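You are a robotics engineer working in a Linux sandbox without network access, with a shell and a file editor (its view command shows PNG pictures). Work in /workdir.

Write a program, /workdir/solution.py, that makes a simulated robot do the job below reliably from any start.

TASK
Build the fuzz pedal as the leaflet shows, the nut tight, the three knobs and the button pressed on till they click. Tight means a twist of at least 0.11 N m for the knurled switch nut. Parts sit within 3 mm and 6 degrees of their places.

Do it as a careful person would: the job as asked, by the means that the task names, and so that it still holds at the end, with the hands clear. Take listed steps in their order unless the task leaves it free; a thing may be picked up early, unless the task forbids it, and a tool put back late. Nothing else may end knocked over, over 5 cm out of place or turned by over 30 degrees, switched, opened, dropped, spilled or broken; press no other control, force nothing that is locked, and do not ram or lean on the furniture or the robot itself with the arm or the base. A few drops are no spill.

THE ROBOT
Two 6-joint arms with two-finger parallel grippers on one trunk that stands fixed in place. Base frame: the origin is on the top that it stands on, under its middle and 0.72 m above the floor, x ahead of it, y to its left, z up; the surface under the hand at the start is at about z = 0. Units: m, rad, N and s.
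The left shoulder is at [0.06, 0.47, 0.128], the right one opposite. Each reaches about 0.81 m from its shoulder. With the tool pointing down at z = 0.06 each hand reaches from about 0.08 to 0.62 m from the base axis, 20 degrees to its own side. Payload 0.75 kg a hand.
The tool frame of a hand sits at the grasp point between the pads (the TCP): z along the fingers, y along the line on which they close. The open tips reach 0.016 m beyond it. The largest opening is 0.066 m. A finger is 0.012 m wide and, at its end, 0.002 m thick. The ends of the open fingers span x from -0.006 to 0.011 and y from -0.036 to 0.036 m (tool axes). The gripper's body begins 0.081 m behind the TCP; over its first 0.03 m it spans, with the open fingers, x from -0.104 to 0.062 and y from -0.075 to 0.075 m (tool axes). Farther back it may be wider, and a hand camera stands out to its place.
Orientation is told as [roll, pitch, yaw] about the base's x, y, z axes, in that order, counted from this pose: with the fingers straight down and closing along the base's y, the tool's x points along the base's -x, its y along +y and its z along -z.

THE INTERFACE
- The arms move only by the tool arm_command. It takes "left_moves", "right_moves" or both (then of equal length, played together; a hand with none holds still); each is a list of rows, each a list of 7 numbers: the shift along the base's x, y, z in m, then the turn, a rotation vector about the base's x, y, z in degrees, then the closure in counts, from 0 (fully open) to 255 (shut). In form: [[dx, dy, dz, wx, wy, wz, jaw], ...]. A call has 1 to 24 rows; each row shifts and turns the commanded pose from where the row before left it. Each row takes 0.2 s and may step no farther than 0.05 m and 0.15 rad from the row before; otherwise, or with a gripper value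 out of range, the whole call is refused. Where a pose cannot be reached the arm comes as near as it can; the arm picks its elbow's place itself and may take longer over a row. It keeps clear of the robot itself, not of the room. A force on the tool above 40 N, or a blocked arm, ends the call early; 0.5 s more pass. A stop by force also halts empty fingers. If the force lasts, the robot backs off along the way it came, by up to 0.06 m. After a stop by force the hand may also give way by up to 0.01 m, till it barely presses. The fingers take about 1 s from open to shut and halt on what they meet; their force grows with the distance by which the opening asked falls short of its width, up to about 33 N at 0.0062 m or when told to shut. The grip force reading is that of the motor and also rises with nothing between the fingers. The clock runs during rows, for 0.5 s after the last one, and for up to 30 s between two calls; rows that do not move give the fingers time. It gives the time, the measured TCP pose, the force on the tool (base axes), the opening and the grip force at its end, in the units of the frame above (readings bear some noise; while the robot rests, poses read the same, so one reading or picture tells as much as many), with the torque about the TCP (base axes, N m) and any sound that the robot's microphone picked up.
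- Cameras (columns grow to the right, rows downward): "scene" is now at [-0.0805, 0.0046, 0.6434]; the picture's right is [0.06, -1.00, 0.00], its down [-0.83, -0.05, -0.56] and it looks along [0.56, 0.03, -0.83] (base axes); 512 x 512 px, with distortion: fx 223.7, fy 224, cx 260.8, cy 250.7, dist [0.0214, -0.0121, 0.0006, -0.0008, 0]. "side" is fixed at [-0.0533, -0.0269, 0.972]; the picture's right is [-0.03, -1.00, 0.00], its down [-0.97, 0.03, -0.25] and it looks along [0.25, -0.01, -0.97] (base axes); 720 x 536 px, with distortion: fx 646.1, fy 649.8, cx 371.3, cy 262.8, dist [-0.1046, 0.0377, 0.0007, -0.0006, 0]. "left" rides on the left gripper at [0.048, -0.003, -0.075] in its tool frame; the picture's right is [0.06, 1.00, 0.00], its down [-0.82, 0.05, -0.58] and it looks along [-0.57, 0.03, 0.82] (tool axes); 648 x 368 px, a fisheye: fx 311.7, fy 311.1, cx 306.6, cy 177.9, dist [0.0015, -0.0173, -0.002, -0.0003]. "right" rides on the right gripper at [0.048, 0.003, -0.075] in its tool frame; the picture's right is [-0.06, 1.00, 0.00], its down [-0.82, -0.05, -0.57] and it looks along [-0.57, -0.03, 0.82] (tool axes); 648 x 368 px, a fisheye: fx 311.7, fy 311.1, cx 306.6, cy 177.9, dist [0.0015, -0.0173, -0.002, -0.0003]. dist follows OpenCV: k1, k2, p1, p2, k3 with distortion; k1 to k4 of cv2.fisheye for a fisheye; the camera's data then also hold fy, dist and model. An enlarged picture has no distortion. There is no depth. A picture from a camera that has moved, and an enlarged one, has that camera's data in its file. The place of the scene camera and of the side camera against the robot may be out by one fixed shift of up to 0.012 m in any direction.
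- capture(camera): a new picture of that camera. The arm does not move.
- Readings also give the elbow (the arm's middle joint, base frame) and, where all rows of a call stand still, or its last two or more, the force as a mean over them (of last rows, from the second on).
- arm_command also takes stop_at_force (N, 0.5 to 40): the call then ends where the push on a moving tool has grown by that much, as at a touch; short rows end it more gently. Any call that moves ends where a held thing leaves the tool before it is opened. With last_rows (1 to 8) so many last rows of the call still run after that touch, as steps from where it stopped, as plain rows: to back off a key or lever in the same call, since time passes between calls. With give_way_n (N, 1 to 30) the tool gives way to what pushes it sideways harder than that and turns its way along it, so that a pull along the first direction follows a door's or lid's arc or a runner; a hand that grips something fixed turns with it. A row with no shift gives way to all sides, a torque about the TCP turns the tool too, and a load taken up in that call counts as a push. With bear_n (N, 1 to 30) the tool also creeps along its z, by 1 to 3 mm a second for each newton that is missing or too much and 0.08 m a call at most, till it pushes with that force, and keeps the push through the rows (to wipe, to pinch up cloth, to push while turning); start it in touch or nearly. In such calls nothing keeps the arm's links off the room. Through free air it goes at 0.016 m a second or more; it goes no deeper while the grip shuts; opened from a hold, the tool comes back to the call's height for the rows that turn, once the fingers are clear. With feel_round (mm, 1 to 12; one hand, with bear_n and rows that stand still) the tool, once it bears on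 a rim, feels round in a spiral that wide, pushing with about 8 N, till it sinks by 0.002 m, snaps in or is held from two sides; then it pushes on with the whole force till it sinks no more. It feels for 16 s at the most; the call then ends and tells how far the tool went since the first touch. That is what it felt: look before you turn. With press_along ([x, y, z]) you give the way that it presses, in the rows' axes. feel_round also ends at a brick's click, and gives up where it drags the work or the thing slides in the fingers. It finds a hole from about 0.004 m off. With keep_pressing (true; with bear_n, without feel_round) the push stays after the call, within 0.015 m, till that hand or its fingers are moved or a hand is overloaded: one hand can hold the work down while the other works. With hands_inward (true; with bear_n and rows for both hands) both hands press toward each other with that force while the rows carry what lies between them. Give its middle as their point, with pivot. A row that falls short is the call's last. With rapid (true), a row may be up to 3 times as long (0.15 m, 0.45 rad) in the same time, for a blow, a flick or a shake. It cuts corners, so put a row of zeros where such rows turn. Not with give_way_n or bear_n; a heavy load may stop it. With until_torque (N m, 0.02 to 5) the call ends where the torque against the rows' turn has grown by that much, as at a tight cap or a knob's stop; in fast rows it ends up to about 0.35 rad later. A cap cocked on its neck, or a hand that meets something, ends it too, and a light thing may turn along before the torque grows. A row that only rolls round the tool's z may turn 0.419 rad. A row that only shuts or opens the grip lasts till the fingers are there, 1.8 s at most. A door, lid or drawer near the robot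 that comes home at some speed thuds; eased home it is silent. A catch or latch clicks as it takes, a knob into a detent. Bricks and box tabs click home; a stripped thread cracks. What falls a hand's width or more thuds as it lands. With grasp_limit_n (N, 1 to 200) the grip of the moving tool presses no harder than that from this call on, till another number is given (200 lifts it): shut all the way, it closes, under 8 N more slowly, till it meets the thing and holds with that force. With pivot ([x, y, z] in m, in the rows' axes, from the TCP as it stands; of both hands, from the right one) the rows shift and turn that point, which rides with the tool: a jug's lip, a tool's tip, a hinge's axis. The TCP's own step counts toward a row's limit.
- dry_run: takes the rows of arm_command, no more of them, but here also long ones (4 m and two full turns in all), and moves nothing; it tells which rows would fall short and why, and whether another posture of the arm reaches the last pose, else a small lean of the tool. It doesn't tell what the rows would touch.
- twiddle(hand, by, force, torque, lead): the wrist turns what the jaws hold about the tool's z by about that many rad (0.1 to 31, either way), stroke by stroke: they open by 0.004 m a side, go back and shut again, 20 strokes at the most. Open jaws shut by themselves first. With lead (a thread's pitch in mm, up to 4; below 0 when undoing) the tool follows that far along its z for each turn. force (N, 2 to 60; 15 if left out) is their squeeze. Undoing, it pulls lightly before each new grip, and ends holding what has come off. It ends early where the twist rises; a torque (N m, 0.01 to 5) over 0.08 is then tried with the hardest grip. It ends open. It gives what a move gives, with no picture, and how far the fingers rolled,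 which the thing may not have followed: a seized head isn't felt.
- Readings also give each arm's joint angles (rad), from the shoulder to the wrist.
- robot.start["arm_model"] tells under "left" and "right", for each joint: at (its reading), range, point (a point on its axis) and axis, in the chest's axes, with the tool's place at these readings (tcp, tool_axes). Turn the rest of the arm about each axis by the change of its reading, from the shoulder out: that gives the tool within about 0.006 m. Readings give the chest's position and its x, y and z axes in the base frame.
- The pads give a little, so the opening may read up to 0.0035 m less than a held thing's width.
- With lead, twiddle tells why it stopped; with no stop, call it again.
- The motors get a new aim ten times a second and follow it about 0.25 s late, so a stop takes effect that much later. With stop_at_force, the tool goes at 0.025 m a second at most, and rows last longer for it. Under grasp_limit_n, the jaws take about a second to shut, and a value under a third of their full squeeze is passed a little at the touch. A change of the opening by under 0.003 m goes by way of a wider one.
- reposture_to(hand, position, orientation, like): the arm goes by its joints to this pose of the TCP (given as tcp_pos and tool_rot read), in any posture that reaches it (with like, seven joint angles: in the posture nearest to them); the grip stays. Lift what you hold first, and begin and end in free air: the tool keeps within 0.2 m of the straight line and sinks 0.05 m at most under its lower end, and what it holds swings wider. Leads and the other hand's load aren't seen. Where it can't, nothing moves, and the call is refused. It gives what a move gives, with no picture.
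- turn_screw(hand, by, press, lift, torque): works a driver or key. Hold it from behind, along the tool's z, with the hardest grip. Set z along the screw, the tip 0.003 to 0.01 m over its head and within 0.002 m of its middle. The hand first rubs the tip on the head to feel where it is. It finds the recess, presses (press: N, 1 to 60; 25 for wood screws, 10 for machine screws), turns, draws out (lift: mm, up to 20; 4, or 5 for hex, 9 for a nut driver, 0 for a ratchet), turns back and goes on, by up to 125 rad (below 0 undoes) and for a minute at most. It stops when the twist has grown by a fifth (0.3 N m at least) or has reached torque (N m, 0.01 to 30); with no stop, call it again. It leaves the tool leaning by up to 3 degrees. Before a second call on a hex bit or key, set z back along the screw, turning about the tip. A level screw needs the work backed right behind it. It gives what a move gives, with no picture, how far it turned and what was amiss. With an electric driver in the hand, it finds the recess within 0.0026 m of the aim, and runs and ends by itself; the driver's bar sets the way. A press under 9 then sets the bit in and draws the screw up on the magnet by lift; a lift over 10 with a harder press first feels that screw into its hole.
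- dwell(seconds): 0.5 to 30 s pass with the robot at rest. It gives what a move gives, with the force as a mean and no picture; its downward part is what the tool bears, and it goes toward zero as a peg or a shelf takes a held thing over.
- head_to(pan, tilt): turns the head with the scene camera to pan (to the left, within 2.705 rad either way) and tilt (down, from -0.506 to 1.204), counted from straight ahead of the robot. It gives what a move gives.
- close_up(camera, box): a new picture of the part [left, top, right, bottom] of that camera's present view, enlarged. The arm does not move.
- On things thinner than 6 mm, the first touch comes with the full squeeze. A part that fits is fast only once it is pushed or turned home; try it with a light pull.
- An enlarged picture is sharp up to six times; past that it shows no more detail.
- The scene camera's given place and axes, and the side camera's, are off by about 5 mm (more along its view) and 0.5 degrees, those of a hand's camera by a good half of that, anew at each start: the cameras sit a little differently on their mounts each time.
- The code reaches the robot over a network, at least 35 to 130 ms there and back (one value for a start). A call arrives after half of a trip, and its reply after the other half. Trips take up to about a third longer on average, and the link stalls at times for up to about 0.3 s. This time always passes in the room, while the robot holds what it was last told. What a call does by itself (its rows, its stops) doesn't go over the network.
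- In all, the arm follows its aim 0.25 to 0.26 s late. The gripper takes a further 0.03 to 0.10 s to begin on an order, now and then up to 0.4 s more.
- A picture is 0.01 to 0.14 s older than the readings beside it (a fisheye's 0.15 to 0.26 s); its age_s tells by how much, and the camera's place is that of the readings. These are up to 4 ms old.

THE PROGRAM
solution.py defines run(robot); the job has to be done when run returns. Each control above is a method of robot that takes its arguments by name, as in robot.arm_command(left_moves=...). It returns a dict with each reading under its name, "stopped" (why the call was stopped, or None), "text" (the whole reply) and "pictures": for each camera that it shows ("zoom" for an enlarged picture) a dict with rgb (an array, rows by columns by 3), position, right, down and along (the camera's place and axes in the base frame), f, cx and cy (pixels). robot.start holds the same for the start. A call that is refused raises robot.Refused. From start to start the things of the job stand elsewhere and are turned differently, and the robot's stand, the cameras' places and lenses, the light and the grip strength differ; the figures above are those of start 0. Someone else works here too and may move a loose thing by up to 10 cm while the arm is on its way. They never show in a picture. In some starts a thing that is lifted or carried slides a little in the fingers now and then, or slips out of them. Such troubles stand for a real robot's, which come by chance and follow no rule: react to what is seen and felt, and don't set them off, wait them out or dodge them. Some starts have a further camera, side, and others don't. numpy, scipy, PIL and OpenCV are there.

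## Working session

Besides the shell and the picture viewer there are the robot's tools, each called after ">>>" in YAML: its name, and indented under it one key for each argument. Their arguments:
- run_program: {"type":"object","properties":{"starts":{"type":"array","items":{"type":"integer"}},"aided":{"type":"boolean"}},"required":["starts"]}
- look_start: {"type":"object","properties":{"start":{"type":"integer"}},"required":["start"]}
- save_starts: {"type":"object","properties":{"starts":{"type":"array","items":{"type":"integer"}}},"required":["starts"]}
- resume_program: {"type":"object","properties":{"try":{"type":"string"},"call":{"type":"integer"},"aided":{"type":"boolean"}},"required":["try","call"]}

Start 0 reads:
t: 0.0
left_tcp_pos: [0.2886, -0.0031, 0.2117]
left_tool_rot: [0.016, 0.007, -0.005]
left_force: [-1.1, 1.4, -1.0]
left_torque: [-0.04, 0.01, -0.01]
left_gripper_width: 0.0662
left_finger_force: 0.1
left_joint angles: [1.121, 0.747, 0.0, 0.471, 0.0, 1.941, 1.115]
left_elbow: [0.166, 0.2459, 0.3088]
right_tcp_pos: [0.2885, -0.3031, 0.3172]
right_tool_rot: [-0.009, 0.011, 0.002]
right_force: [-0.4, 1.2, 0.7]
right_torque: [-0.02, -0.02, 0.01]
right_gripper_width: 0.066
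right_finger_force: 0.1
right_joint angles: [0.632, -0.204, 0.0, 1.494, 0.0, 1.866, 0.628]
right_elbow: [0.0567, -0.4703, 0.4337]
chest position: [-0.0, -0.0001, 0.1279]
chest axes: [[1.0, 0.0, 0.0], [0.0, 1.0, 0.0], [0.0, 0.0, 1.0]]
head pan, tilt: [0.058, 0.977]
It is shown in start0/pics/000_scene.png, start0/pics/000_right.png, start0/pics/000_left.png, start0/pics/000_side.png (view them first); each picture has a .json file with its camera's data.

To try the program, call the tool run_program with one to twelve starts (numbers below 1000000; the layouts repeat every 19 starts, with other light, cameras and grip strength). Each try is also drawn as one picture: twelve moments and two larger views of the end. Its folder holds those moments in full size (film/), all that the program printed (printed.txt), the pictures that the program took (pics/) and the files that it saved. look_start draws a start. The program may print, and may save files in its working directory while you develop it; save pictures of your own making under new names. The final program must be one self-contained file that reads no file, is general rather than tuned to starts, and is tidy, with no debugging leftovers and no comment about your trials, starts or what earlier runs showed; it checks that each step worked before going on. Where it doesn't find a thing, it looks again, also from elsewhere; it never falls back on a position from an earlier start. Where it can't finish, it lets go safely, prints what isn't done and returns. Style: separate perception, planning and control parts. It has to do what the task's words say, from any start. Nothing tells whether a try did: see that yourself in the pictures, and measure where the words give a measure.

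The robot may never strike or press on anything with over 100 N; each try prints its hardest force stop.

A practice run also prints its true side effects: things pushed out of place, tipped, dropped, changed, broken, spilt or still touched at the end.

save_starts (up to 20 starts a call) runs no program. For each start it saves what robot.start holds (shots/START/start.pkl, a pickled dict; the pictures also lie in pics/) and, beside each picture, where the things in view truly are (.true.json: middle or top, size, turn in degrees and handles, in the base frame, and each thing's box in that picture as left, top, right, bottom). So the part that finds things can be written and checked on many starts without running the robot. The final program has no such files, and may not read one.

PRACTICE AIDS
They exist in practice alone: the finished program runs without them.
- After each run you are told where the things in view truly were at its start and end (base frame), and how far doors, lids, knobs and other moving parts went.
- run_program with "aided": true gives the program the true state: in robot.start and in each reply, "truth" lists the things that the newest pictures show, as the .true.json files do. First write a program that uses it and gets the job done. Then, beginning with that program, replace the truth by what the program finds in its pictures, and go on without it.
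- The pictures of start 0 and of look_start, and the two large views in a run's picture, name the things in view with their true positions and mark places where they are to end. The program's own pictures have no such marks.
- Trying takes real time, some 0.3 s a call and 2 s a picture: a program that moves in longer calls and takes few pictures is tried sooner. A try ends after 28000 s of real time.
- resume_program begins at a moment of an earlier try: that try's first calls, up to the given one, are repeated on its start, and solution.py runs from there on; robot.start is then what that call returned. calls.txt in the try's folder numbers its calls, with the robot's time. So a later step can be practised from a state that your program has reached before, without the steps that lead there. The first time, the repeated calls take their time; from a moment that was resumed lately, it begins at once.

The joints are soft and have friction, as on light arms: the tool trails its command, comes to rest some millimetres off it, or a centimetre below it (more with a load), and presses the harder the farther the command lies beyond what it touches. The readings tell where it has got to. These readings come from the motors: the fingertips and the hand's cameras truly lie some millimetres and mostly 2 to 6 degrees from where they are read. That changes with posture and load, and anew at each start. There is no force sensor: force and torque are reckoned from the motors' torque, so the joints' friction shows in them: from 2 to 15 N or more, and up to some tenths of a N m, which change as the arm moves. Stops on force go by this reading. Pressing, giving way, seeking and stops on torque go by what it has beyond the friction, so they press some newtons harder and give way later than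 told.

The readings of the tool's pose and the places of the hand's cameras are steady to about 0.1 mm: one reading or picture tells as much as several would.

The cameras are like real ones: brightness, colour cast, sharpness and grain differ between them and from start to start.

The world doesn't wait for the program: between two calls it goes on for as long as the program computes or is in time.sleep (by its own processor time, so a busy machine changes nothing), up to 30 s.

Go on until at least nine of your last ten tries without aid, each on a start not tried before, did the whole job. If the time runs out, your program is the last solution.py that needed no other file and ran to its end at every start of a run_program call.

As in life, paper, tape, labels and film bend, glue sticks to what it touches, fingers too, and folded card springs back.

```bash
cd /workdir; ls -laR . | head -50; cat start0/pics/*.json; nproc; free -g; python3 -V
```

```text
.:
total 16
drwxr-xr-x  4 agent agent 4096 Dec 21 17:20 .
drwxr-xr-x 22 root  root  4096 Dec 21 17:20 ..
drwxr-xr-x  2 agent agent 4096 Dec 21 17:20 pics
drwxr-xr-x  3 agent agent 4096 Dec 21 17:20 start0

./pics:
total 8
drwxr-xr-x 2 agent agent 4096 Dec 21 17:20 .
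drwxr-xr-x 4 agent agent 4096 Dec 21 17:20 ..

./start0:
total 12
drwxr-xr-x 3 agent agent 4096 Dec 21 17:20 .
drwxr-xr-x 4 agent agent 4096 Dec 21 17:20 ..
drwxr-xr-x 2 agent agent 4096 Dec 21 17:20 pics

./start0/pics:
total 1440
drwxr-xr-x 2 agent agent   4096 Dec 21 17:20 .
drwxr-xr-x 3 agent agent   4096 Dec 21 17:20 ..
-rw-r--r-- 1 agent agent    273 Jan  1  1970 000_left.json
-rw-r--r-- 1 agent agent 302287 Jan  1  1970 000_left.png
-rw-r--r-- 1 agent agent    277 Jan  1  1970 000_right.json
-rw-r--r-- 1 agent agent 300959 Jan  1  1970 000_right.png
-rw-r--r-- 1 agent agent    278 Jan  1  1970 000_scene.json
-rw-r--r-- 1 agent agent 346934 Jan  1  1970 000_scene.png
-rw-r--r-- 1 agent agent    278 Jan  1  1970 000_side.json
-rw-r--r-- 1 agent agent 491983 Jan  1  1970 000_side.png
{"position": [0.2416, -0.007, 0.2867], "right": [-0.056, 0.9983, 0.0159], "down": [0.8205, 0.037, 0.5703], "along": [0.5688, 0.0449, -0.8213], "f": 311.7, "cx": 306.6, "cy": 177.9, "fy": 311.1, "dist": [0.0015, -0.0173, -0.002, -0.0003], "model": "fisheye", "age_s": 0.208}{"position": [0.2412, -0.2992, 0.3928], "right": [0.0579, 0.9982, -0.009], "down": [0.8226, -0.0426, 0.5669], "along": [0.5656, -0.0403, -0.8237], "f": 311.7, "cx": 306.6, "cy": 177.9, "fy": 311.1, "dist": [0.0015, -0.0173, -0.002, -0.0003], "model": "fisheye", "age_s": 0.184}{"position": [-0.0805, 0.0046, 0.6434], "right": [0.0577, -0.9983, 0.0], "down": [-0.8281, -0.0479, -0.5585], "along": [0.5576, 0.0322, -0.8295], "f": 223.7, "cx": 260.8, "cy": 250.7, "fy": 224.0, "dist": [0.0214, -0.0121, 0.0006, -0.0008, 0], "model": "radial", "age_s": 0.048}{"position": [-0.0533, -0.0269, 0.972], "right": [-0.0259, -0.9997, 0.0], "down": [-0.9686, 0.0251, -0.2472], "along": [0.2472, -0.0064, -0.969], "f": 646.1, "cx": 371.3, "cy":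 262.8, "fy": 649.8, "dist": [-0.1046, 0.0377, 0.0007, -0.0006, 0], "model": "radial", "age_s": 0.092}2
               total        used        free      shared  buff/cache   available
Mem:               3           0           3           0           0           3
Swap:              0           0           0
Python 3.13.15
```

View /workdir/start0/pics/000_scene.png

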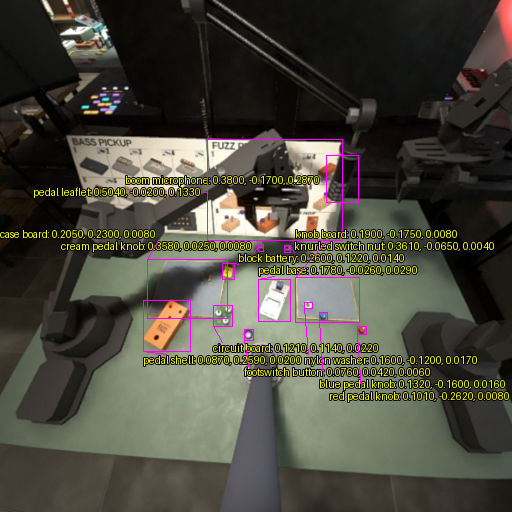

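View /workdir/start0/pics/000_side.png

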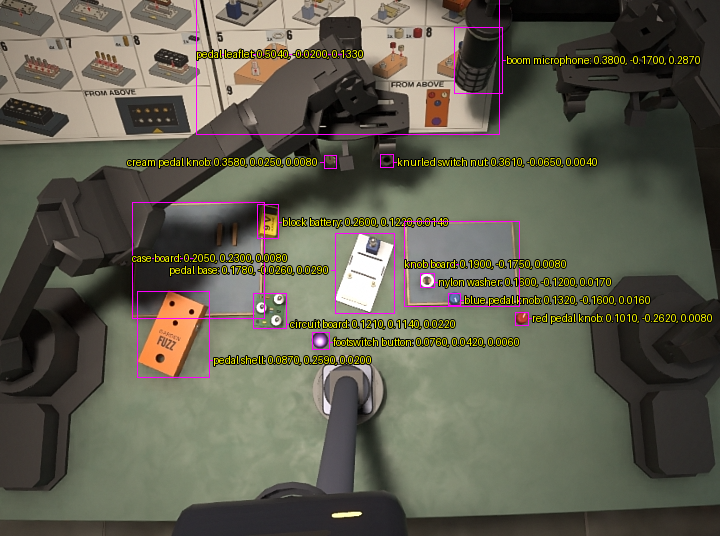

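View /workdir/start0/pics/000_left.png

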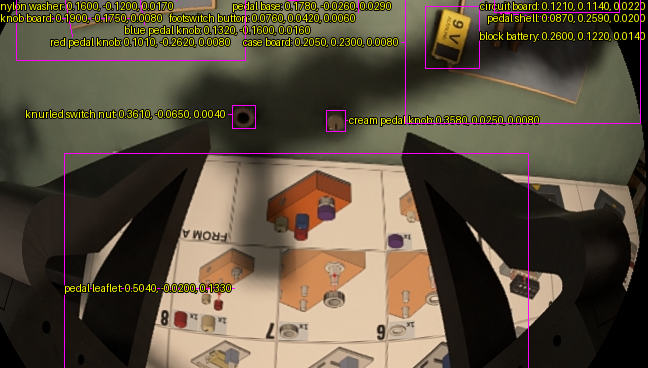

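View /workdir/start0/pics/000_right.png

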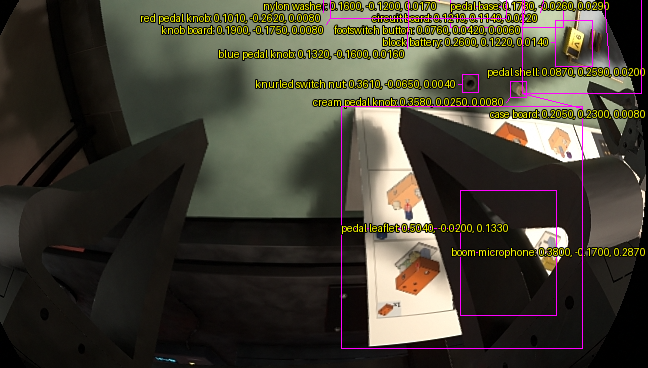

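>>> save_starts:
  starts: [0,1,2,3,4,5,6,7,8,9,10,11,12,13,14,15,16,17,18]

```text
shots/0: start.pkl, pics/000_scene.true.json, pics/000_right.true.json, pics/000_left.true.json, pics/000_side.true.json
shots/1: start.pkl, pics/000_scene.true.json, pics/000_right.true.json, pics/000_left.true.json, pics/000_side.true.json
shots/2: start.pkl, pics/000_scene.true.json, pics/000_right.true.json, pics/000_left.true.json, pics/000_side.true.json
shots/3: start.pkl, pics/000_scene.true.json, pics/000_right.true.json, pics/000_left.true.json, pics/000_side.true.json
shots/4: start.pkl, pics/000_scene.true.json, pics/000_right.true.json, pics/000_left.true.json, pics/000_side.true.json
shots/5: start.pkl, pics/000_scene.true.json, pics/000_right.true.json, pics/000_left.true.json, pics/000_side.true.json
shots/6: start.pkl, pics/000_scene.true.json, pics/000_right.true.json, pics/000_left.true.json, pics/000_side.true.json
shots/7: start.pkl, pics/000_scene.true.json, pics/000_right.true.json, pics/000_left.true.json, pics/000_side.true.json
shots/8: start.pkl, pics/000_scene.true.json, pics/000_right.true.json, pics/000_left.true.json, pics/000_side.true.json
shots/9: start.pkl, pics/000_scene.true.json, pics/000_right.true.json, pics/000_left.true.json, pics/000_side.true.json
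shots/10: start.pkl, pics/000_scene.true.json, pics/000_right.true.json, pics/000_left.true.json, pics/000_side.true.json
shots/11: start.pkl, pics/000_scene.true.json, pics/000_right.true.json, pics/000_left.true.json, pics/000_side.true.json
shots/12: start.pkl, pics/000_scene.true.json, pics/000_right.true.json, pics/000_left.true.json, pics/000_side.true.json
shots/13: start.pkl, pics/000_scene.true.json, pics/000_right.true.json, pics/000_left.true.json, pics/000_side.true.json
shots/14: start.pkl, pics/000_scene.true.json, pics/000_right.true.json, pics/000_left.true.json, pics/000_side.true.json
shots/15: start.pkl, pics/000_scene.true.json, pics/000_right.true.json, pics/000_left.true.json, pics/000_side.true.json
shots/16: start.pkl, pics/000_scene.true.json, pics/000_right.true.json, pics/000_left.true.json, pics/000_side.true.json
shots/17: start.pkl, pics/000_scene.true.json, pics/000_right.true.json, pics/000_left.true.json, pics/000_side.true.json
shots/18: start.pkl, pics/000_scene.true.json, pics/000_right.true.json, pics/000_left.true.json, pics/000_side.true.json
```

```bash
cd /workdir; ls -la shots/0 shots/0/pics; cat shots/0/pics/000_side.true.json; echo; python3 -c "
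import pickle
d=pickle.load(open('shots/0/start.pkl','rb'))
for k,v in d.items():
    if k=='pictures':
        for c,p in v.items():
            print(c,{a:(b if a!='rgb' else b.shape) for a,b in p.items()})
    else: print(k,':',v)
"; pip list 2>/dev/null
```

```text
shots/0:
total 3316
drwxr-xr-x  3 agent agent    4096 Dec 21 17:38 .
drwxr-xr-x 21 agent agent    4096 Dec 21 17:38 ..
drwxr-xr-x  2 agent agent    4096 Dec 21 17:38 pics
-rw-r--r--  1 agent agent 3380495 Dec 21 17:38 start.pkl

shots/0/pics:
total 1416
drwxr-xr-x 2 agent agent   4096 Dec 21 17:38 .
drwxr-xr-x 3 agent agent   4096 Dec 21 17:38 ..
-rw-r--r-- 1 agent agent    273 Jan  1  1970 000_left.json
-rw-r--r-- 1 agent agent 294210 Jan  1  1970 000_left.png
-rw-r--r-- 1 agent agent   2421 Jan  1  1970 000_left.true.json
-rw-r--r-- 1 agent agent    277 Jan  1  1970 000_right.json
-rw-r--r-- 1 agent agent 288639 Jan  1  1970 000_right.png
-rw-r--r-- 1 agent agent   2443 Jan  1  1970 000_right.true.json
-rw-r--r-- 1 agent agent    278 Jan  1  1970 000_scene.json
-rw-r--r-- 1 agent agent 333754 Jan  1  1970 000_scene.png
-rw-r--r-- 1 agent agent   2450 Jan  1  1970 000_scene.true.json
-rw-r--r-- 1 agent agent    278 Jan  1  1970 000_side.json
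-rw-r--r-- 1 agent agent 484866 Jan  1  1970 000_side.png
-rw-r--r-- 1 agent agent   2448 Jan  1  1970 000_side.true.json
{"time_s": 0.0, "things": [{"name": "pedal base", "centre": [0.178, -0.026, 0.029], "size": [0.058, 0.112, 0.058], "yaw": 69.0, "tilt": 0, "foot_top_z": [0.0, 0.058], "box": [335, 233, 394, 313]}, {"name": "block battery", "centre": [0.26, 0.122, 0.014], "size": [0.048, 0.026, 0.017], "yaw": -4.0, "tilt": 23, "foot_top_z": [0.0, 0.027], "box": [257, 204, 278, 238]}, {"name": "circuit board", "centre": [0.121, 0.114, 0.022], "size": [0.049, 0.044, 0.034], "yaw": 174.0, "tilt": 14, "foot_top_z": [0.0, 0.043], "box": [253, 293, 286, 328]}, {"name": "pedal shell", "centre": [0.087, 0.259, 0.02], "size": [0.058, 0.112, 0.029], "yaw": -113.0, "tilt": 5, "foot_top_z": [0.0, 0.04], "box": [137, 291, 209, 377]}, {"name": "nylon washer", "centre": [0.16, -0.12, 0.017], "size": [0.021, 0.02, 0.002], "yaw": -90.0, "tilt": 0, "foot_top_z": [0.016, 0.019], "box": [420, 273, 434, 287]}, {"name": "knurled switch nut", "centre": [0.361, -0.065, 0.004], "size": [0.021, 0.02, 0.008], "yaw": 97.0, "tilt": 0, "foot_top_z": [0.0, 0.008], "box": [380, 154, 393, 167]}, {"name": "footswitch button", "centre": [0.076, 0.042, 0.006], "size": [0.024, 0.024, 0.012], "yaw": 155.0, "tilt": 0, "foot_top_z": [0.0, 0.012], "box": [312, 332, 329, 349]}, {"name": "blue pedal knob", "centre": [0.132, -0.16, 0.016], "size": [0.017, 0.017, 0.016], "yaw": 103.0, "tilt": 0, "foot_top_z": [0.008, 0.024], "box": [448, 293, 460, 305]}, {"name": "red pedal knob", "centre": [0.101, -0.262, 0.008], "size": [0.017, 0.017, 0.016], "yaw": -121.0, "tilt": 0, "foot_top_z": [0.0, 0.016], "box": [515, 312, 528, 325]}, {"name": "cream pedal knob", "centre": [0.358, 0.025, 0.008], "size": [0.017, 0.017, 0.016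], "yaw": -82.0, "tilt": 0, "foot_top_z": [0.0, 0.016], "box": [324, 155, 336, 168]}, {"name": "boom microphone", "centre": [0.38, -0.17, 0.287], "size": [0.046, 0.046, 0.125], "yaw": 90.0, "tilt": 180, "foot_top_z": [0.225, 0.35], "box": [454, 27, 502, 93]}, {"name": "pedal leaflet", "centre": [0.504, -0.02, 0.133], "size": [0.42, 0.193, 0.265], "yaw": -90.0, "tilt": 0, "foot_top_z": [0.0, 0.265], "box": [196, -24, 499, 134]}, {"name": "knob board", "centre": [0.19, -0.175, 0.008], "size": [0.17, 0.13, 0.016], "yaw": -90.0, "tilt": 0, "foot_top_z": [0.0, 0.016], "box": [404, 221, 519, 306]}, {"name": "case board", "centre": [0.205, 0.23, 0.008], "size": [0.2, 0.18, 0.016], "yaw": -90.0, "tilt": 0, "foot_top_z": [0.0, 0.016], "box": [132, 202, 264, 318]}]}
stopped : None
text : t: 0.0
left_tcp_pos: [0.2886, -0.0031, 0.2117]
left_tool_rot: [0.016, 0.007, -0.005]
left_force: [-1.1, 1.4, -1.0]
left_torque: [-0.04, 0.01, -0.01]
left_gripper_width: 0.0662
left_finger_force: 0.1
left_joint angles: [1.121, 0.747, 0.0, 0.471, 0.0, 1.941, 1.115]
left_elbow: [0.166, 0.2459, 0.3088]
right_tcp_pos: [0.2885, -0.3031, 0.3172]
right_tool_rot: [-0.009, 0.011, 0.002]
right_force: [-0.4, 1.2, 0.7]
right_torque: [-0.02, -0.02, 0.01]
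right_gripper_width: 0.066
right_finger_force: 0.1
right_joint angles: [0.632, -0.204, 0.0, 1.494, 0.0, 1.866, 0.628]
right_elbow: [0.0567, -0.4703, 0.4337]
chest position: [-0.0, -0.0001, 0.1279]
chest axes: [[1.0, 0.0, 0.0], [0.0, 1.0, 0.0], [0.0, 0.0, 1.0]]
head pan, tilt: [0.058, 0.977]
t : 0.0
left_tcp_pos : [0.2886, -0.0031, 0.2117]
left_tool_rot : [0.016, 0.007, -0.005]
left_force : [-1.1, 1.4, -1.0]
left_torque : [-0.04, 0.01, -0.01]
left_gripper_width : 0.0662
left_finger_force : 0.1
left_joint angles : [1.121, 0.747, 0.0, 0.471, 0.0, 1.941, 1.115]
left_elbow : [0.166, 0.2459, 0.3088]
right_tcp_pos : [0.2885, -0.3031, 0.3172]
right_tool_rot : [-0.009, 0.011, 0.002]
right_force : [-0.4, 1.2, 0.7]
right_torque : [-0.02, -0.02, 0.01]
right_gripper_width : 0.066
right_finger_force : 0.1
right_joint angles : [0.632, -0.204, 0.0, 1.494, 0.0, 1.866, 0.628]
right_elbow : [0.0567, -0.4703, 0.4337]
chest position : [-0.0, -0.0001, 0.1279]
chest axes : [[1.0, 0.0, 0.0], [0.0, 1.0, 0.0], [0.0, 0.0, 1.0]]
head pan, tilt : [0.058, 0.977]
scene {'position': array([-0.0805,  0.0046,  0.6434]), 'right': array([ 0.0577, -0.9983,  0.    ]), 'down': array([-0.8281, -0.0479, -0.5585]), 'along': array([ 0.5576,  0.0322, -0.8295]), 'f': 223.7, 'cx': 260.8, 'cy': 250.7, 'fy': 224.0, 'dist': array([ 0.0214, -0.0121,  0.0006, -0.0008,  0.    ]), 'model': 'radial', 'age_s': 0.048, 'rgb': (512, 512, 3)}
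right {'position': array([ 0.2412, -0.2992,  0.3928]), 'right': array([ 0.0579,  0.9982, -0.009 ]), 'down': array([ 0.8226, -0.0426,  0.5669]), 'along': array([ 0.5656, -0.0403, -0.8237]), 'f': 311.7, 'cx': 306.6, 'cy': 177.9, 'fy': 311.1, 'dist': array([ 0.0015, -0.0173, -0.002 , -0.0003]), 'model': 'fisheye', 'age_s': 0.184, 'rgb': (368, 648, 3)}
left {'position': array([ 0.2416, -0.007 ,  0.2867]), 'right': array([-0.056 ,  0.9983,  0.0159]), 'down': array([0.8205, 0.037 , 0.5703]), 'along': array([ 0.5688,  0.0449, -0.8213]), 'f': 311.7, 'cx': 306.6, 'cy': 177.9, 'fy': 311.1, 'dist': array([ 0.0015, -0.0173, -0.002 , -0.0003]), 'model': 'fisheye', 'age_s': 0.208, 'rgb': (368, 648, 3)}
side {'position': array([-0.0533, -0.0269,  0.972 ]), 'right': array([-0.0259, -0.9997,  0.    ]), 'down': array([-0.9686,  0.0251, -0.2472]), 'along': array([ 0.2472, -0.0064, -0.969 ]), 'f': 646.1, 'cx': 371.3, 'cy': 262.8, 'fy': 649.8, 'dist': array([-0.1046,  0.0377,  0.0007, -0.0006,  0.    ]), 'model': 'radial', 'age_s': 0.092, 'rgb': (536, 720, 3)}
arm_model : {'left': {'at': [1.12085, 0.74648, 0.0, 0.47124, 0.0, 1.94133, 1.11561], 'range': [[-3.05433, 3.05433], [-1.81514, 1.22173], [0.0, 0.0], [0.03491, 3.10669], [-3.05433, 3.05433], [-1.8326, 2.19911], [-3.05433, 3.05433]], 'point': [[0.06, 0.47, -0.048], [0.06, 0.47, 0.0], [0.06, 0.47, 0.0], [0.1676, 0.2472, 0.1798], [0.2492, 0.0782, 0.249], [0.29, -0.0063, 0.2835], [0.2892, -0.0047, 0.1788]], 'axis': [[0.0, 0.0, -1.0], [0.9005, 0.4348, 0.0], [0.0, 0.0, 0.0], [0.9005, 0.4348, 0.0], [-0.408, 0.845, -0.3457], [0.9005, 0.4348, 0.0], [0.0077, -0.0158, 0.9998]], 'slides': [False, False, False, False, False, False, False], 'tcp': [0.2886, -0.0032, 0.0838], 'tool_axes': [[-1.0, 0.0045, 0.0069], [0.0046, 0.9999, 0.0158], [-0.0069, 0.0158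, -0.9999]]}, 'right': {'at': [0.63111, -0.20403, 0.0, 1.49365, 0.0, 1.86576, 0.62919], 'range': [[-3.05433, 3.05433], [-1.81514, 1.22173], [0.0, 0.0], [0.03491, 3.10669], [-3.05433, 3.05433], [-1.8326, 2.19911], [-3.05433, 3.05433]], 'point': [[0.06, -0.47, -0.048], [0.06, -0.47, 0.0], [0.06, -0.47, 0.0], [0.058, -0.4714, 0.3059], [0.2132, -0.3581, 0.3614], [0.2907, -0.3014, 0.3891], [0.2895, -0.3022, 0.2844]], 'axis': [[0.0, 0.0, 1.0], [-0.5901, 0.8073, 0.0], [0.0, 0.0, 0.0], [-0.5901, 0.8073, 0.0], [0.7756, 0.5669, 0.2774], [-0.5901, 0.8073, 0.0], [-0.0112, -0.0082, -0.9999]], 'slides': [False, False, False, False, False, False, False], 'tcp': [0.2886, -0.303, 0.1894], 'tool_axes': [[-0.9999, -0.0012, 0.0104], [-0.0013, 1.0, -0.0081], [-0.0104, -0.0082, -0.9999]]}}
```

```bash
cd /workdir; python3 -c "
import numpy, scipy, cv2, PIL; print(numpy.__version__, scipy.__version__, cv2.__version__, PIL.__version__)
import importlib
for m in ['torch','sklearn','matplotlib','skimage','numba','mujoco','jax']:
    try: importlib.import_module(m); print(m,'yes')
    except Exception as e: print(m,'no')
"; which gcc g++ cc; python3 -c "
import json,glob
for s in range(19):
    th={}
    for c in ['side','scene','left','right']:
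        for t in json.load(open(f'shots/{s}/pics/000_{c}.true.json'))['things']:
            th.setdefault(t['name'],t)
    print('---',s)
    for n,t in th.items(): print(f'{n:20s}',t['centre'],t['size'] if s==1 else '',t['yaw'],t['tilt'],t['foot_top_z'], {k:v for k,v in t.items() if k not in ('name','centre','size','yaw','tilt','foot_top_z','box')} or '')
"
```

```text
2.3.5 1.16.1 4.12.0 12.3.0
torch no
sklearn no
matplotlib no
skimage no
numba no
mujoco yes
jax no
--- 0
pedal base           [0.178, -0.026, 0.029]  69.0 0 [0.0, 0.058] 
block battery        [0.26, 0.122, 0.014]  -4.0 23 [0.0, 0.027] 
circuit board        [0.121, 0.114, 0.022]  174.0 14 [0.0, 0.043] 
pedal shell          [0.087, 0.259, 0.02]  -113.0 5 [0.0, 0.04] 
nylon washer         [0.16, -0.12, 0.017]  -90.0 0 [0.016, 0.019] 
knurled switch nut   [0.361, -0.065, 0.004]  97.0 0 [0.0, 0.008] 
footswitch button    [0.076, 0.042, 0.006]  155.0 0 [0.0, 0.012] 
blue pedal knob      [0.132, -0.16, 0.016]  103.0 0 [0.008, 0.024] 
red pedal knob       [0.101, -0.262, 0.008]  -121.0 0 [0.0, 0.016] 
cream pedal knob     [0.358, 0.025, 0.008]  -82.0 0 [0.0, 0.016] 
boom microphone      [0.38, -0.17, 0.287]  90.0 180 [0.225, 0.35] 
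pedal leaflet        [0.504, -0.02, 0.133]  -90.0 0 [0.0, 0.265] 
knob board           [0.19, -0.175, 0.008]  -90.0 0 [0.0, 0.016] 
case board           [0.205, 0.23, 0.008]  -90.0 0 [0.0, 0.016] 
--- 1
pedal base           [0.199, 0.118, 0.029] [0.058, 0.112, 0.058] 95.0 0 [0.0, 0.058] 
block battery        [0.315, 0.347, 0.017] [0.048, 0.026, 0.017] 115.0 0 [0.008, 0.025] 
circuit board        [0.316, 0.164, 0.023] [0.049, 0.044, 0.034] 64.0 12 [0.0, 0.046] 
pedal shell          [0.42, 0.205, 0.018] [0.058, 0.112, 0.029] 162.0 8 [0.0, 0.037] 
nylon washer         [0.26, -0.07, 0.017] [0.021, 0.02, 0.002] -90.0 0 [0.016, 0.019] 
knurled switch nut   [0.256, -0.178, 0.012] [0.021, 0.02, 0.008] -106.0 0 [0.008, 0.016] 
footswitch button    [0.161, 0.029, 0.006] [0.024, 0.024, 0.012] -105.0 0 [0.0, 0.012] 
blue pedal knob      [0.301, -0.133, 0.016] [0.017, 0.017, 0.016] 93.0 0 [0.008, 0.024] 
red pedal knob       [0.42, 0.026, 0.008] [0.017, 0.017, 0.016] -52.0 0 [0.0, 0.016] 
cream pedal knob     [0.366, -0.217, 0.008] [0.017, 0.017, 0.016] -128.0 90 [-0.003, 0.02] 
boom microphone      [0.48, -0.12, 0.287] [0.046, 0.046, 0.125] 90.0 180 [0.225, 0.35] 
knob board           [0.29, -0.125, 0.008] [0.17, 0.13, 0.016] -90.0 0 [0.0, 0.016] 
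pedal leaflet        [0.604, 0.03, 0.133] [0.42, 0.193, 0.265] -90.0 0 [0.0, 0.265] 
case board           [0.302, 0.277, 0.008] [0.2, 0.18, 0.016] -96.0 0 [0.0, 0.016] 
pickup leaflet       [0.604, 0.455, 0.133] [0.42, 0.193, 0.265] -90.0 0 [0.0, 0.265] 
--- 2
pedal base           [0.136, -0.02, 0.029]  -127.0 0 [0.0, 0.058] 
block battery        [0.248, 0.39, 0.009]  -175.0 0 [0.0, 0.017] 
circuit board        [0.315, 0.193, 0.021]  90.0 12 [0.0, 0.042] 
pedal shell          [0.178, 0.084, 0.014]  86.0 0 [0.0, 0.029] 
nylon washer         [0.16, -0.12, 0.017]  -90.0 0 [0.016, 0.019] 
knurled switch nut   [0.322, 0.084, 0.004]  -161.0 0 [0.0, 0.008] 
footswitch button    [0.264, -0.07, 0.006]  -157.0 0 [0.0, 0.012] 
blue pedal knob      [0.253, -0.235, 0.016]  148.0 0 [0.008, 0.024] 
red pedal knob       [0.233, 0.012, 0.008]  76.0 0 [0.0, 0.016] 
cream pedal knob     [0.145, -0.29, 0.008]  95.0 0 [0.0, 0.016] 
boom microphone      [0.38, -0.17, 0.287]  90.0 180 [0.225, 0.35] 
knob board           [0.19, -0.175, 0.008]  -90.0 0 [0.0, 0.016] 
case board           [0.205, 0.23, 0.008]  -90.0 0 [0.0, 0.016] 
pickup leaflet       [0.504, 0.405, 0.133]  -90.0 0 [0.0, 0.265] 
pedal leaflet        [0.504, -0.02, 0.133]  -90.0 0 [0.0, 0.265] 
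--- 3
pedal base           [0.137, -0.039, 0.029]  -35.0 0 [0.0, 0.058] 
block battery        [0.3, 0.326, 0.009]  -52.0 0 [0.0, 0.017] 
circuit board        [0.226, 0.093, 0.025]  -131.0 0 [0.008, 0.042] 
pedal shell          [0.38, 0.187, 0.022]  92.0 0 [0.008, 0.037] 
nylon washer         [0.26, -0.17, 0.017]  -90.0 0 [0.016, 0.019] 
knurled switch nut   [0.302, 0.014, 0.004]  112.0 0 [0.0, 0.008] 
footswitch button    [0.279, -0.1, 0.006]  -159.0 0 [0.0, 0.012] 
blue pedal knob      [0.358, -0.13, 0.008]  150.0 0 [0.0, 0.016] 
red pedal knob       [0.441, -0.08, 0.008]  166.0 0 [0.0, 0.016] 
cream pedal knob     [0.396, -0.102, 0.008]  -12.0 0 [0.0, 0.016] 
boom microphone      [0.48, -0.22, 0.287]  90.0 180 [0.225, 0.35] 
knob board           [0.29, -0.225, 0.008]  -90.0 0 [0.0, 0.016] 
case board           [0.305, 0.18, 0.008]  -90.0 0 [0.0, 0.016] 
pedal leaflet        [0.604, -0.07, 0.133]  -90.0 0 [0.0, 0.265] 
pickup leaflet       [0.604, 0.355, 0.133]  -90.0 0 [0.0, 0.265] 
--- 4
pedal base           [0.218, 0.029, 0.029]  -70.0 0 [0.0, 0.058] 
block battery        [0.22, 0.138, 0.014]  16.0 15 [0.0, 0.029] 
circuit board        [0.379, 0.333, 0.025]  -140.0 0 [0.008, 0.042] 
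pedal shell          [0.422, 0.018, 0.014]  -148.0 0 [0.0, 0.029] 
nylon washer         [0.26, -0.12, 0.017]  -90.0 0 [0.016, 0.019] 
knurled switch nut   [0.229, -0.182, 0.012]  142.0 0 [0.008, 0.016] 
footswitch button    [0.232, -0.308, 0.006]  -144.0 0 [0.0, 0.012] 
blue pedal knob      [0.207, -0.058, 0.008]  -53.0 0 [0.0, 0.016] 
red pedal knob       [0.48, -0.282, 0.008]  -13.0 0 [0.0, 0.016] 
cream pedal knob     [0.418, -0.236, 0.008]  72.0 0 [0.0, 0.016] 
boom microphone      [0.48, -0.17, 0.287]  90.0 180 [0.225, 0.35] 
knob board           [0.29, -0.175, 0.008]  -90.0 0 [0.0, 0.016] 
case board           [0.323, 0.234, 0.008]  -92.0 0 [0.0, 0.016] 
pedal leaflet        [0.604, -0.02, 0.133]  -90.0 0 [0.0, 0.265] 
pickup leaflet       [0.604, 0.405, 0.133]  -90.0 0 [0.0, 0.265] 
--- 5
pedal base           [0.158, 0.067, 0.029]  103.0 0 [0.0, 0.058] 
block battery        [0.158, 0.26, 0.015]  -31.0 14 [0.0, 0.03] 
circuit board        [0.306, 0.436, 0.017]  84.0 0 [0.0, 0.034] 
pedal shell          [0.355, 0.174, 0.014]  -51.0 0 [0.0, 0.029] 
nylon washer         [0.21, -0.07, 0.017]  -90.0 0 [0.016, 0.019] 
knurled switch nut   [0.237, -0.308, 0.004]  110.0 0 [0.0, 0.008] 
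footswitch button    [0.38, -0.112, 0.006]  159.0 0 [0.0, 0.012] 
blue pedal knob      [0.281, -0.253, 0.008]  70.0 0 [0.0, 0.016] 
red pedal knob       [0.154, -0.118, 0.008]  124.0 0 [0.0, 0.016] 
cream pedal knob     [0.249, -0.045, 0.016]  -81.0 0 [0.008, 0.024] 
boom microphone      [0.43, -0.12, 0.287]  90.0 180 [0.225, 0.35] 
knob board           [0.24, -0.125, 0.008]  -90.0 0 [0.0, 0.016] 
case board           [0.252, 0.302, 0.008]  -85.0 0 [0.0, 0.016] 
pedal leaflet        [0.554, 0.03, 0.133]  -90.0 0 [0.0, 0.265] 
pickup leaflet       [0.554, 0.455, 0.133]  -90.0 0 [0.0, 0.265] 
--- 6
pedal base           [0.326, 0.065, 0.029]  138.0 0 [0.0, 0.058] 
block battery        [0.131, 0.06, 0.009]  62.0 0 [0.0, 0.017] 
circuit board        [0.304, 0.207, 0.025]  -75.0 0 [0.008, 0.042] 
pedal shell          [0.291, 0.361, 0.022]  -26.0 0 [0.008, 0.037] 
nylon washer         [0.26, -0.07, 0.017]  -90.0 0 [0.016, 0.019] 
knurled switch nut   [0.466, 0.084, 0.004]  133.0 0 [0.0, 0.008] 
footswitch button    [0.433, -0.031, 0.006]  -133.0 0 [0.0, 0.012] 
blue pedal knob      [0.369, -0.029, 0.008]  -40.0 0 [0.0, 0.016] 
red pedal knob       [0.215, -0.264, 0.008]  -27.0 0 [0.0, 0.016] 
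cream pedal knob     [0.397, -0.098, 0.008]  55.0 0 [0.0, 0.016] 
boom microphone      [0.48, -0.12, 0.287]  90.0 180 [0.225, 0.35] 
knob board           [0.29, -0.125, 0.008]  -90.0 0 [0.0, 0.016] 
case board           [0.353, 0.292, 0.008]  -87.0 0 [0.0, 0.016] 
pedal leaflet        [0.604, 0.03, 0.133]  -90.0 0 [0.0, 0.265] 
--- 7
pedal base           [0.178, 0.052, 0.029]  90.0 0 [0.0, 0.058] 
block battery        [0.088, 0.135, 0.009]  -50.0 0 [0.0, 0.017] 
circuit board        [0.408, 0.085, 0.017]  -43.0 0 [0.0, 0.034] 
pedal shell          [0.386, 0.374, 0.022]  46.0 9 [0.0, 0.044] 
nylon washer         [0.26, -0.07, 0.017]  -90.0 0 [0.016, 0.019] 
knurled switch nut   [0.348, 0.004, 0.004]  -123.0 0 [0.0, 0.008] 
footswitch button    [0.363, -0.078, 0.011]  101.0 27 [-0.001, 0.023] 
blue pedal knob      [0.202, -0.136, 0.008]  125.0 0 [0.0, 0.016] 
red pedal knob       [0.212, 0.119, 0.008]  -166.0 0 [0.0, 0.016] 
cream pedal knob     [0.297, -0.262, 0.008]  99.0 0 [0.0, 0.016] 
boom microphone      [0.48, -0.12, 0.287]  90.0 180 [0.225, 0.35] 
knob board           [0.29, -0.125, 0.008]  -90.0 0 [0.0, 0.016] 
case board           [0.345, 0.278, 0.008]  -110.0 0 [0.0, 0.016] 
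pedal leaflet        [0.604, 0.03, 0.133]  -90.0 0 [0.0, 0.265] 
pickup leaflet       [0.604, 0.455, 0.133]  -90.0 0 [0.0, 0.265] 
--- 8
pedal base           [0.314, 0.055, 0.029]  -152.0 0 [0.0, 0.058] 
block battery        [0.104, 0.095, 0.009]  -155.0 0 [0.0, 0.017] 
circuit board        [0.192, 0.108, 0.017]  180.0 0 [0.0, 0.034] 
pedal shell          [0.273, 0.261, 0.022]  115.0 0 [0.008, 0.037] 
nylon washer         [0.26, -0.07, 0.017]  -90.0 0 [0.016, 0.019] 
knurled switch nut   [0.228, 0.017, 0.004]  165.0 0 [0.0, 0.008] 
footswitch button    [0.213, -0.254, 0.006]  -122.0 0 [0.0, 0.012] 
blue pedal knob      [0.327, -0.137, 0.016]  60.0 0 [0.008, 0.024] 
red pedal knob       [0.457, -0.082, 0.008]  -104.0 0 [0.0, 0.016] 
cream pedal knob     [0.403, 0.027, 0.008]  -77.0 0 [0.0, 0.016] 
boom microphone      [0.48, -0.12, 0.287]  90.0 180 [0.225, 0.35] 
knob board           [0.29, -0.125, 0.008]  -90.0 0 [0.0, 0.016] 
case board           [0.358, 0.251, 0.008]  -103.0 0 [0.0, 0.016] 
pedal leaflet        [0.604, 0.03, 0.133]  -90.0 0 [0.0, 0.265] 
pickup leaflet       [0.604, 0.455, 0.133]  -90.0 0 [0.0, 0.265] 
--- 9
pedal base           [0.268, 0.052, 0.029]  -17.0 0 [0.0, 0.058] 
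block battery        [0.299, 0.275, 0.017]  43.0 0 [0.008, 0.025] 
circuit board        [0.427, 0.071, 0.017]  -94.0 0 [0.0, 0.034] 
pedal shell          [0.429, 0.225, 0.019]  -34.0 9 [0.0, 0.038] 
nylon washer         [0.26, -0.07, 0.017]  -90.0 0 [0.016, 0.019] 
knurled switch nut   [0.42, -0.097, 0.004]  -111.0 0 [0.0, 0.008] 
footswitch button    [0.406, -0.011, 0.006]  7.0 0 [0.0, 0.012] 
blue pedal knob      [0.361, -0.257, 0.008]  50.0 0 [0.0, 0.016] 
red pedal knob       [0.207, -0.053, 0.008]  -19.0 0 [0.0, 0.016] 
cream pedal knob     [0.231, -0.275, 0.008]  -159.0 0 [0.0, 0.016] 
boom microphone      [0.48, -0.12, 0.287]  90.0 180 [0.225, 0.35] 
knob board           [0.29, -0.125, 0.008]  -90.0 0 [0.0, 0.016] 
case board           [0.325, 0.276, 0.008]  -124.0 0 [0.0, 0.016] 
pedal leaflet        [0.604, 0.03, 0.133]  -90.0 0 [0.0, 0.265] 
--- 10
pedal base           [0.317, 0.095, 0.029]  97.0 0 [0.0, 0.058] 
block battery        [0.199, 0.125, 0.009]  -19.0 0 [0.0, 0.017] 
circuit board        [0.459, 0.234, 0.021]  -79.0 12 [0.0, 0.043] 
pedal shell          [0.297, 0.379, 0.022]  82.0 0 [0.008, 0.037] 
nylon washer         [0.26, -0.07, 0.017]  -90.0 0 [0.016, 0.019] 
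knurled switch nut   [0.144, 0.002, 0.004]  -174.0 0 [0.0, 0.008] 
footswitch button    [0.356, 0.023, 0.006]  -26.0 0 [0.0, 0.012] 
blue pedal knob      [0.087, -0.142, 0.008]  -48.0 0 [0.0, 0.016] 
red pedal knob       [0.332, -0.268, 0.008]  -45.0 0 [0.0, 0.016] 
cream pedal knob     [0.474, -0.16, 0.008]  -25.0 0 [0.0, 0.016] 
boom microphone      [0.48, -0.12, 0.287]  90.0 180 [0.225, 0.35] 
knob board           [0.29, -0.125, 0.008]  -90.0 0 [0.0, 0.016] 
case board           [0.333, 0.31, 0.008]  -79.0 0 [0.0, 0.016] 
pedal leaflet        [0.604, 0.03, 0.133]  -90.0 0 [0.0, 0.265] 
pickup leaflet       [0.604, 0.455, 0.133]  -90.0 0 [0.0, 0.265] 
--- 11
pedal base           [0.383, -0.111, 0.029]  -92.0 0 [0.0, 0.058] 
block battery        [0.371, -0.009, 0.009]  -164.0 0 [0.0, 0.017] 
circuit board        [0.216, 0.059, 0.017]  -46.0 0 [0.0, 0.034] 
pedal shell          [0.263, 0.38, 0.02]  -86.0 8 [0.0, 0.039] 
nylon washer         [0.21, -0.12, 0.017]  -90.0 0 [0.016, 0.019] 
knurled switch nut   [0.191, -0.311, 0.004]  54.0 0 [0.0, 0.008] 
footswitch button    [0.185, -0.269, 0.01]  -3.0 25 [0.0, 0.021] 
blue pedal knob      [0.114, 0.045, 0.008]  -180.0 0 [0.0, 0.016] 
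red pedal knob       [0.386, -0.276, 0.008]  155.0 0 [0.0, 0.016] 
cream pedal knob     [0.375, -0.203, 0.008]  -161.0 0 [0.0, 0.016] 
pickup leaflet       [0.554, 0.405, 0.133]  -90.0 0 [0.0, 0.265] 
boom microphone      [0.43, -0.17, 0.287]  90.0 180 [0.225, 0.35] 
case board           [0.251, 0.259, 0.008]  -97.0 0 [0.0, 0.016] 
knob board           [0.24, -0.175, 0.008]  -90.0 0 [0.0, 0.016] 
--- 12
pedal base           [0.098, 0.104, 0.029]  115.0 0 [0.0, 0.058] 
block battery        [0.31, -0.021, 0.009]  -54.0 0 [0.0, 0.017] 
circuit board        [0.167, -0.008, 0.017]  180.0 0 [0.0, 0.034] 
pedal shell          [0.318, 0.334, 0.021]  -66.0 6 [0.0, 0.042] 
nylon washer         [0.16, -0.07, 0.017]  -90.0 0 [0.016, 0.019] 
knurled switch nut   [0.161, -0.27, 0.004]  -133.0 0 [0.0, 0.008] 
footswitch button    [0.307, -0.266, 0.006]  -71.0 0 [0.0, 0.012] 
blue pedal knob      [0.233, 0.034, 0.008]  -97.0 0 [0.0, 0.016] 
red pedal knob       [0.301, 0.121, 0.008]  -46.0 0 [0.0, 0.016] 
cream pedal knob     [0.198, 0.048, 0.008]  165.0 0 [0.0, 0.016] 
boom microphone      [0.38, -0.12, 0.287]  90.0 180 [0.225, 0.35] 
pedal leaflet        [0.504, 0.03, 0.133]  -90.0 0 [0.0, 0.265] 
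case board           [0.215, 0.289, 0.008]  -90.0 0 [0.0, 0.016] 
knob board           [0.19, -0.125, 0.008]  -90.0 0 [0.0, 0.016] 
pickup leaflet       [0.504, 0.455, 0.133]  -90.0 0 [0.0, 0.265] 
--- 13
pedal base           [0.389, -0.106, 0.029]  -169.0 0 [0.0, 0.058] 
block battery        [0.093, 0.039, 0.009]  11.0 0 [0.0, 0.017] 
circuit board        [0.333, 0.199, 0.025]  100.0 0 [0.008, 0.042] 
pedal shell          [0.2, 0.36, 0.022]  178.0 0 [0.008, 0.037] 
nylon washer         [0.21, -0.07, 0.017]  -90.0 0 [0.016, 0.019] 
knurled switch nut   [0.309, 0.077, 0.004]  -133.0 0 [0.0, 0.008] 
footswitch button    [0.073, 0.099, 0.006]  -158.0 0 [0.0, 0.012] 
blue pedal knob      [0.123, 0.161, 0.008]  29.0 0 [0.0, 0.016] 
red pedal knob       [0.3, -0.258, 0.008]  -31.0 0 [0.0, 0.016] 
cream pedal knob     [0.256, 0.078, 0.008]  91.0 0 [0.0, 0.016] 
boom microphone      [0.43, -0.12, 0.287]  90.0 180 [0.225, 0.35] 
pedal leaflet        [0.554, 0.03, 0.133]  -90.0 0 [0.0, 0.265] 
knob board           [0.24, -0.125, 0.008]  -90.0 0 [0.0, 0.016] 
case board           [0.255, 0.28, 0.008]  -90.0 0 [0.0, 0.016] 
--- 14
pedal base           [0.14, 0.016, 0.029]  93.0 0 [0.0, 0.058] 
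block battery        [0.351, 0.147, 0.009]  -118.0 0 [0.0, 0.017] 
circuit board        [0.325, -0.066, 0.017]  -62.0 0 [0.0, 0.034] 
pedal shell          [0.132, 0.202, 0.022]  -23.0 0 [0.008, 0.037] 
nylon washer         [0.15, -0.12, 0.017]  -86.0 0 [0.016, 0.019] 
knurled switch nut   [0.292, -0.214, 0.004]  29.0 0 [0.0, 0.008] 
footswitch button    [0.141, -0.191, 0.014]  42.0 0 [0.008, 0.02] 
blue pedal knob      [0.086, -0.053, 0.008]  -82.0 0 [0.0, 0.016] 
red pedal knob       [0.223, 0.099, 0.008]  120.0 0 [0.0, 0.016] 
cream pedal knob     [0.114, -0.288, 0.008]  163.0 0 [0.0, 0.016] 
boom microphone      [0.38, -0.17, 0.287]  90.0 180 [0.225, 0.35] 
pedal leaflet        [0.504, -0.02, 0.133]  -90.0 0 [0.0, 0.265] 
case board           [0.205, 0.23, 0.008]  -90.0 0 [0.0, 0.016] 
knob board           [0.183, -0.173, 0.008]  -86.0 0 [0.0, 0.016] 
pickup leaflet       [0.504, 0.405, 0.133]  -90.0 0 [0.0, 0.265] 
--- 15
pedal base           [0.342, -0.034, 0.029]  -94.0 0 [0.0, 0.058] 
block battery        [0.17, -0.107, 0.009]  -126.0 0 [0.0, 0.017] 
circuit board        [0.255, -0.187, 0.031]  164.0 18 [0.008, 0.054] 
pedal shell          [0.422, 0.207, 0.02]  74.0 6 [0.0, 0.04] 
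nylon washer         [0.263, -0.161, 0.017]  -88.0 2 [0.015, 0.019] 
knurled switch nut   [0.323, -0.343, 0.004]  16.0 0 [0.0, 0.008] 
footswitch button    [0.271, -0.368, 0.006]  -54.0 0 [0.0, 0.012] 
blue pedal knob      [0.413, -0.132, 0.008]  14.0 0 [0.0, 0.016] 
red pedal knob       [0.167, 0.018, 0.008]  -145.0 0 [0.0, 0.016] 
cream pedal knob     [0.069, -0.18, 0.008]  164.0 0 [0.0, 0.016] 
boom microphone      [0.48, -0.22, 0.287]  90.0 180 [0.225, 0.35] 
knob board           [0.29, -0.225, 0.008]  -90.0 0 [0.0, 0.016] 
case board           [0.306, 0.218, 0.008]  -107.0 0 [0.0, 0.016] 
pedal leaflet        [0.604, -0.07, 0.133]  -90.0 0 [0.0, 0.265] 
--- 16
pedal base           [0.431, -0.035, 0.029]  87.0 0 [0.0, 0.058] 
block battery        [0.263, 0.067, 0.009]  119.0 0 [0.0, 0.017] 
circuit board        [0.186, 0.256, 0.021]  -133.0 8 [0.0, 0.043] 
pedal shell          [0.37, 0.384, 0.022]  -48.0 0 [0.008, 0.037] 
nylon washer         [0.26, -0.07, 0.017]  -90.0 0 [0.016, 0.019] 
knurled switch nut   [0.268, 0.122, 0.004]  1.0 0 [0.0, 0.008] 
footswitch button    [0.207, 0.093, 0.006]  -164.0 0 [0.0, 0.012] 
blue pedal knob      [0.1, 0.055, 0.008]  102.0 0 [0.0, 0.016] 
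red pedal knob       [0.114, -0.11, 0.008]  129.0 0 [0.0, 0.016] 
cream pedal knob     [0.28, -0.127, 0.016]  0.0 0 [0.008, 0.024] 
boom microphone      [0.48, -0.12, 0.287]  90.0 180 [0.225, 0.35] 
knob board           [0.29, -0.125, 0.008]  -90.0 0 [0.0, 0.016] 
case board           [0.312, 0.297, 0.008]  -100.0 0 [0.0, 0.016] 
pedal leaflet        [0.604, 0.03, 0.133]  -90.0 0 [0.0, 0.265] 
pickup leaflet       [0.604, 0.455, 0.133]  -90.0 0 [0.0, 0.265] 
--- 17
pedal base           [0.155, -0.031, 0.029]  171.0 0 [0.0, 0.058] 
block battery        [0.295, -0.105, 0.009]  177.0 0 [0.0, 0.017] 
circuit board        [0.28, 0.096, 0.028]  77.0 11 [0.006, 0.051] 
pedal shell          [0.118, 0.24, 0.021]  7.0 8 [0.0, 0.041] 
nylon washer         [0.16, -0.17, 0.017]  -90.0 0 [0.016, 0.019] 
knurled switch nut   [0.236, 0.022, 0.004]  -139.0 0 [0.0, 0.008] 
footswitch button    [0.361, -0.12, 0.006]  121.0 0 [0.0, 0.012] 
blue pedal knob      [0.171, -0.303, 0.016]  24.0 0 [0.008, 0.024] 
red pedal knob       [0.371, -0.236, 0.008]  15.0 0 [0.0, 0.016] 
cream pedal knob     [0.105, -0.27, 0.008]  28.0 0 [0.0, 0.016] 
boom microphone      [0.38, -0.22, 0.287]  90.0 180 [0.225, 0.35] 
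pedal leaflet        [0.504, -0.07, 0.133]  -90.0 0 [0.0, 0.265] 
case board           [0.211, 0.179, 0.008]  -89.0 0 [0.0, 0.016] 
knob board           [0.19, -0.225, 0.008]  -90.0 0 [0.0, 0.016] 
pickup leaflet       [0.504, 0.355, 0.133]  -90.0 0 [0.0, 0.265] 
--- 18
pedal base           [0.344, -0.047, 0.029]  -14.0 0 [0.0, 0.058] 
block battery        [0.391, 0.081, 0.009]  -37.0 0 [0.0, 0.017] 
circuit board        [0.371, 0.182, 0.021]  172.0 10 [0.0, 0.042] 
pedal shell          [0.301, 0.281, 0.022]  -67.0 8 [0.0, 0.043] 
nylon washer         [0.21, -0.17, 0.017]  -90.0 0 [0.016, 0.019] 
knurled switch nut   [0.183, -0.131, 0.008]  73.0 26 [-0.001, 0.017] 
footswitch button    [0.267, 0.025, 0.006]  -67.0 0 [0.0, 0.012] 
blue pedal knob      [0.224, 0.017, 0.008]  120.0 0 [0.0, 0.016] 
red pedal knob       [0.327, -0.133, 0.008]  171.0 0 [0.0, 0.016] 
cream pedal knob     [0.199, -0.372, 0.008]  -132.0 0 [0.0, 0.016] 
boom microphone      [0.43, -0.22, 0.287]  90.0 180 [0.225, 0.35] 
knob board           [0.24, -0.225, 0.008]  -90.0 0 [0.0, 0.016] 
case board           [0.255, 0.18, 0.008]  -90.0 0 [0.0, 0.016] 
pedal leaflet        [0.556, -0.084, 0.133]  -90.0 0 [0.0, 0.265] 
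pickup leaflet       [0.554, 0.355, 0.133]  -90.0 0 [0.0, 0.265] which: no gcc in (/usr/local/sbin:/usr/local/bin:/usr/sbin:/usr/bin:/sbin:/bin)
which: no g++ in (/usr/local/sbin:/usr/local/bin:/usr/sbin:/usr/bin:/sbin:/bin)
which: no cc in (/usr/local/sbin:/usr/local/bin:/usr/sbin:/usr/bin:/sbin:/bin)
```

```bash
cd /workdir; cat > solution.py <<'EOF'
import numpy as np, pickle
def run(robot):
    s=robot.start
    print(s.keys())
    print([m for m in dir(robot) if not m.startswith('_')])
    r=robot.arm_command(left_moves=[[0,0.04,0.01,0,0,0,0]]*9, right_moves=[[-0.01,-0.015,0,0,0,0,0]]*9)
    print(r['text']); print(r['pictures'].keys())
    r=robot.capture(camera='scene'); print(r['text']); print(r.keys())
    r=robot.capture(camera='side')
    r=robot.head_to(pan=0.0,tilt=0.75); print(r['text']); print(r['pictures'].keys())
    r=robot.close_up(camera='scene',box=[170,160,350,340]); print(r['text']); print({k:(v if k!='rgb' else v.shape) for k,v in r['pictures']['zoom'].items()})
    for b in ([180,190,265,275],[255,190,340,275],[180,250,265,335],[255,250,340,335]):
        r=robot.close_up(camera='scene',box=b)
    for b in ([190,0,350,140],[340,0,500,140],[310,220,420,330],[230,270,340,360],[120,280,230,390],[400,250,540,340],[300,130,410,200],[190,180,300,260]):
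        r=robot.close_up(camera='side',box=b); print(r['text']); print({k:(v if k!='rgb' else v.shape) for k,v in r['pictures']['zoom'].items()})
EOF
```

```text
(no output)
```

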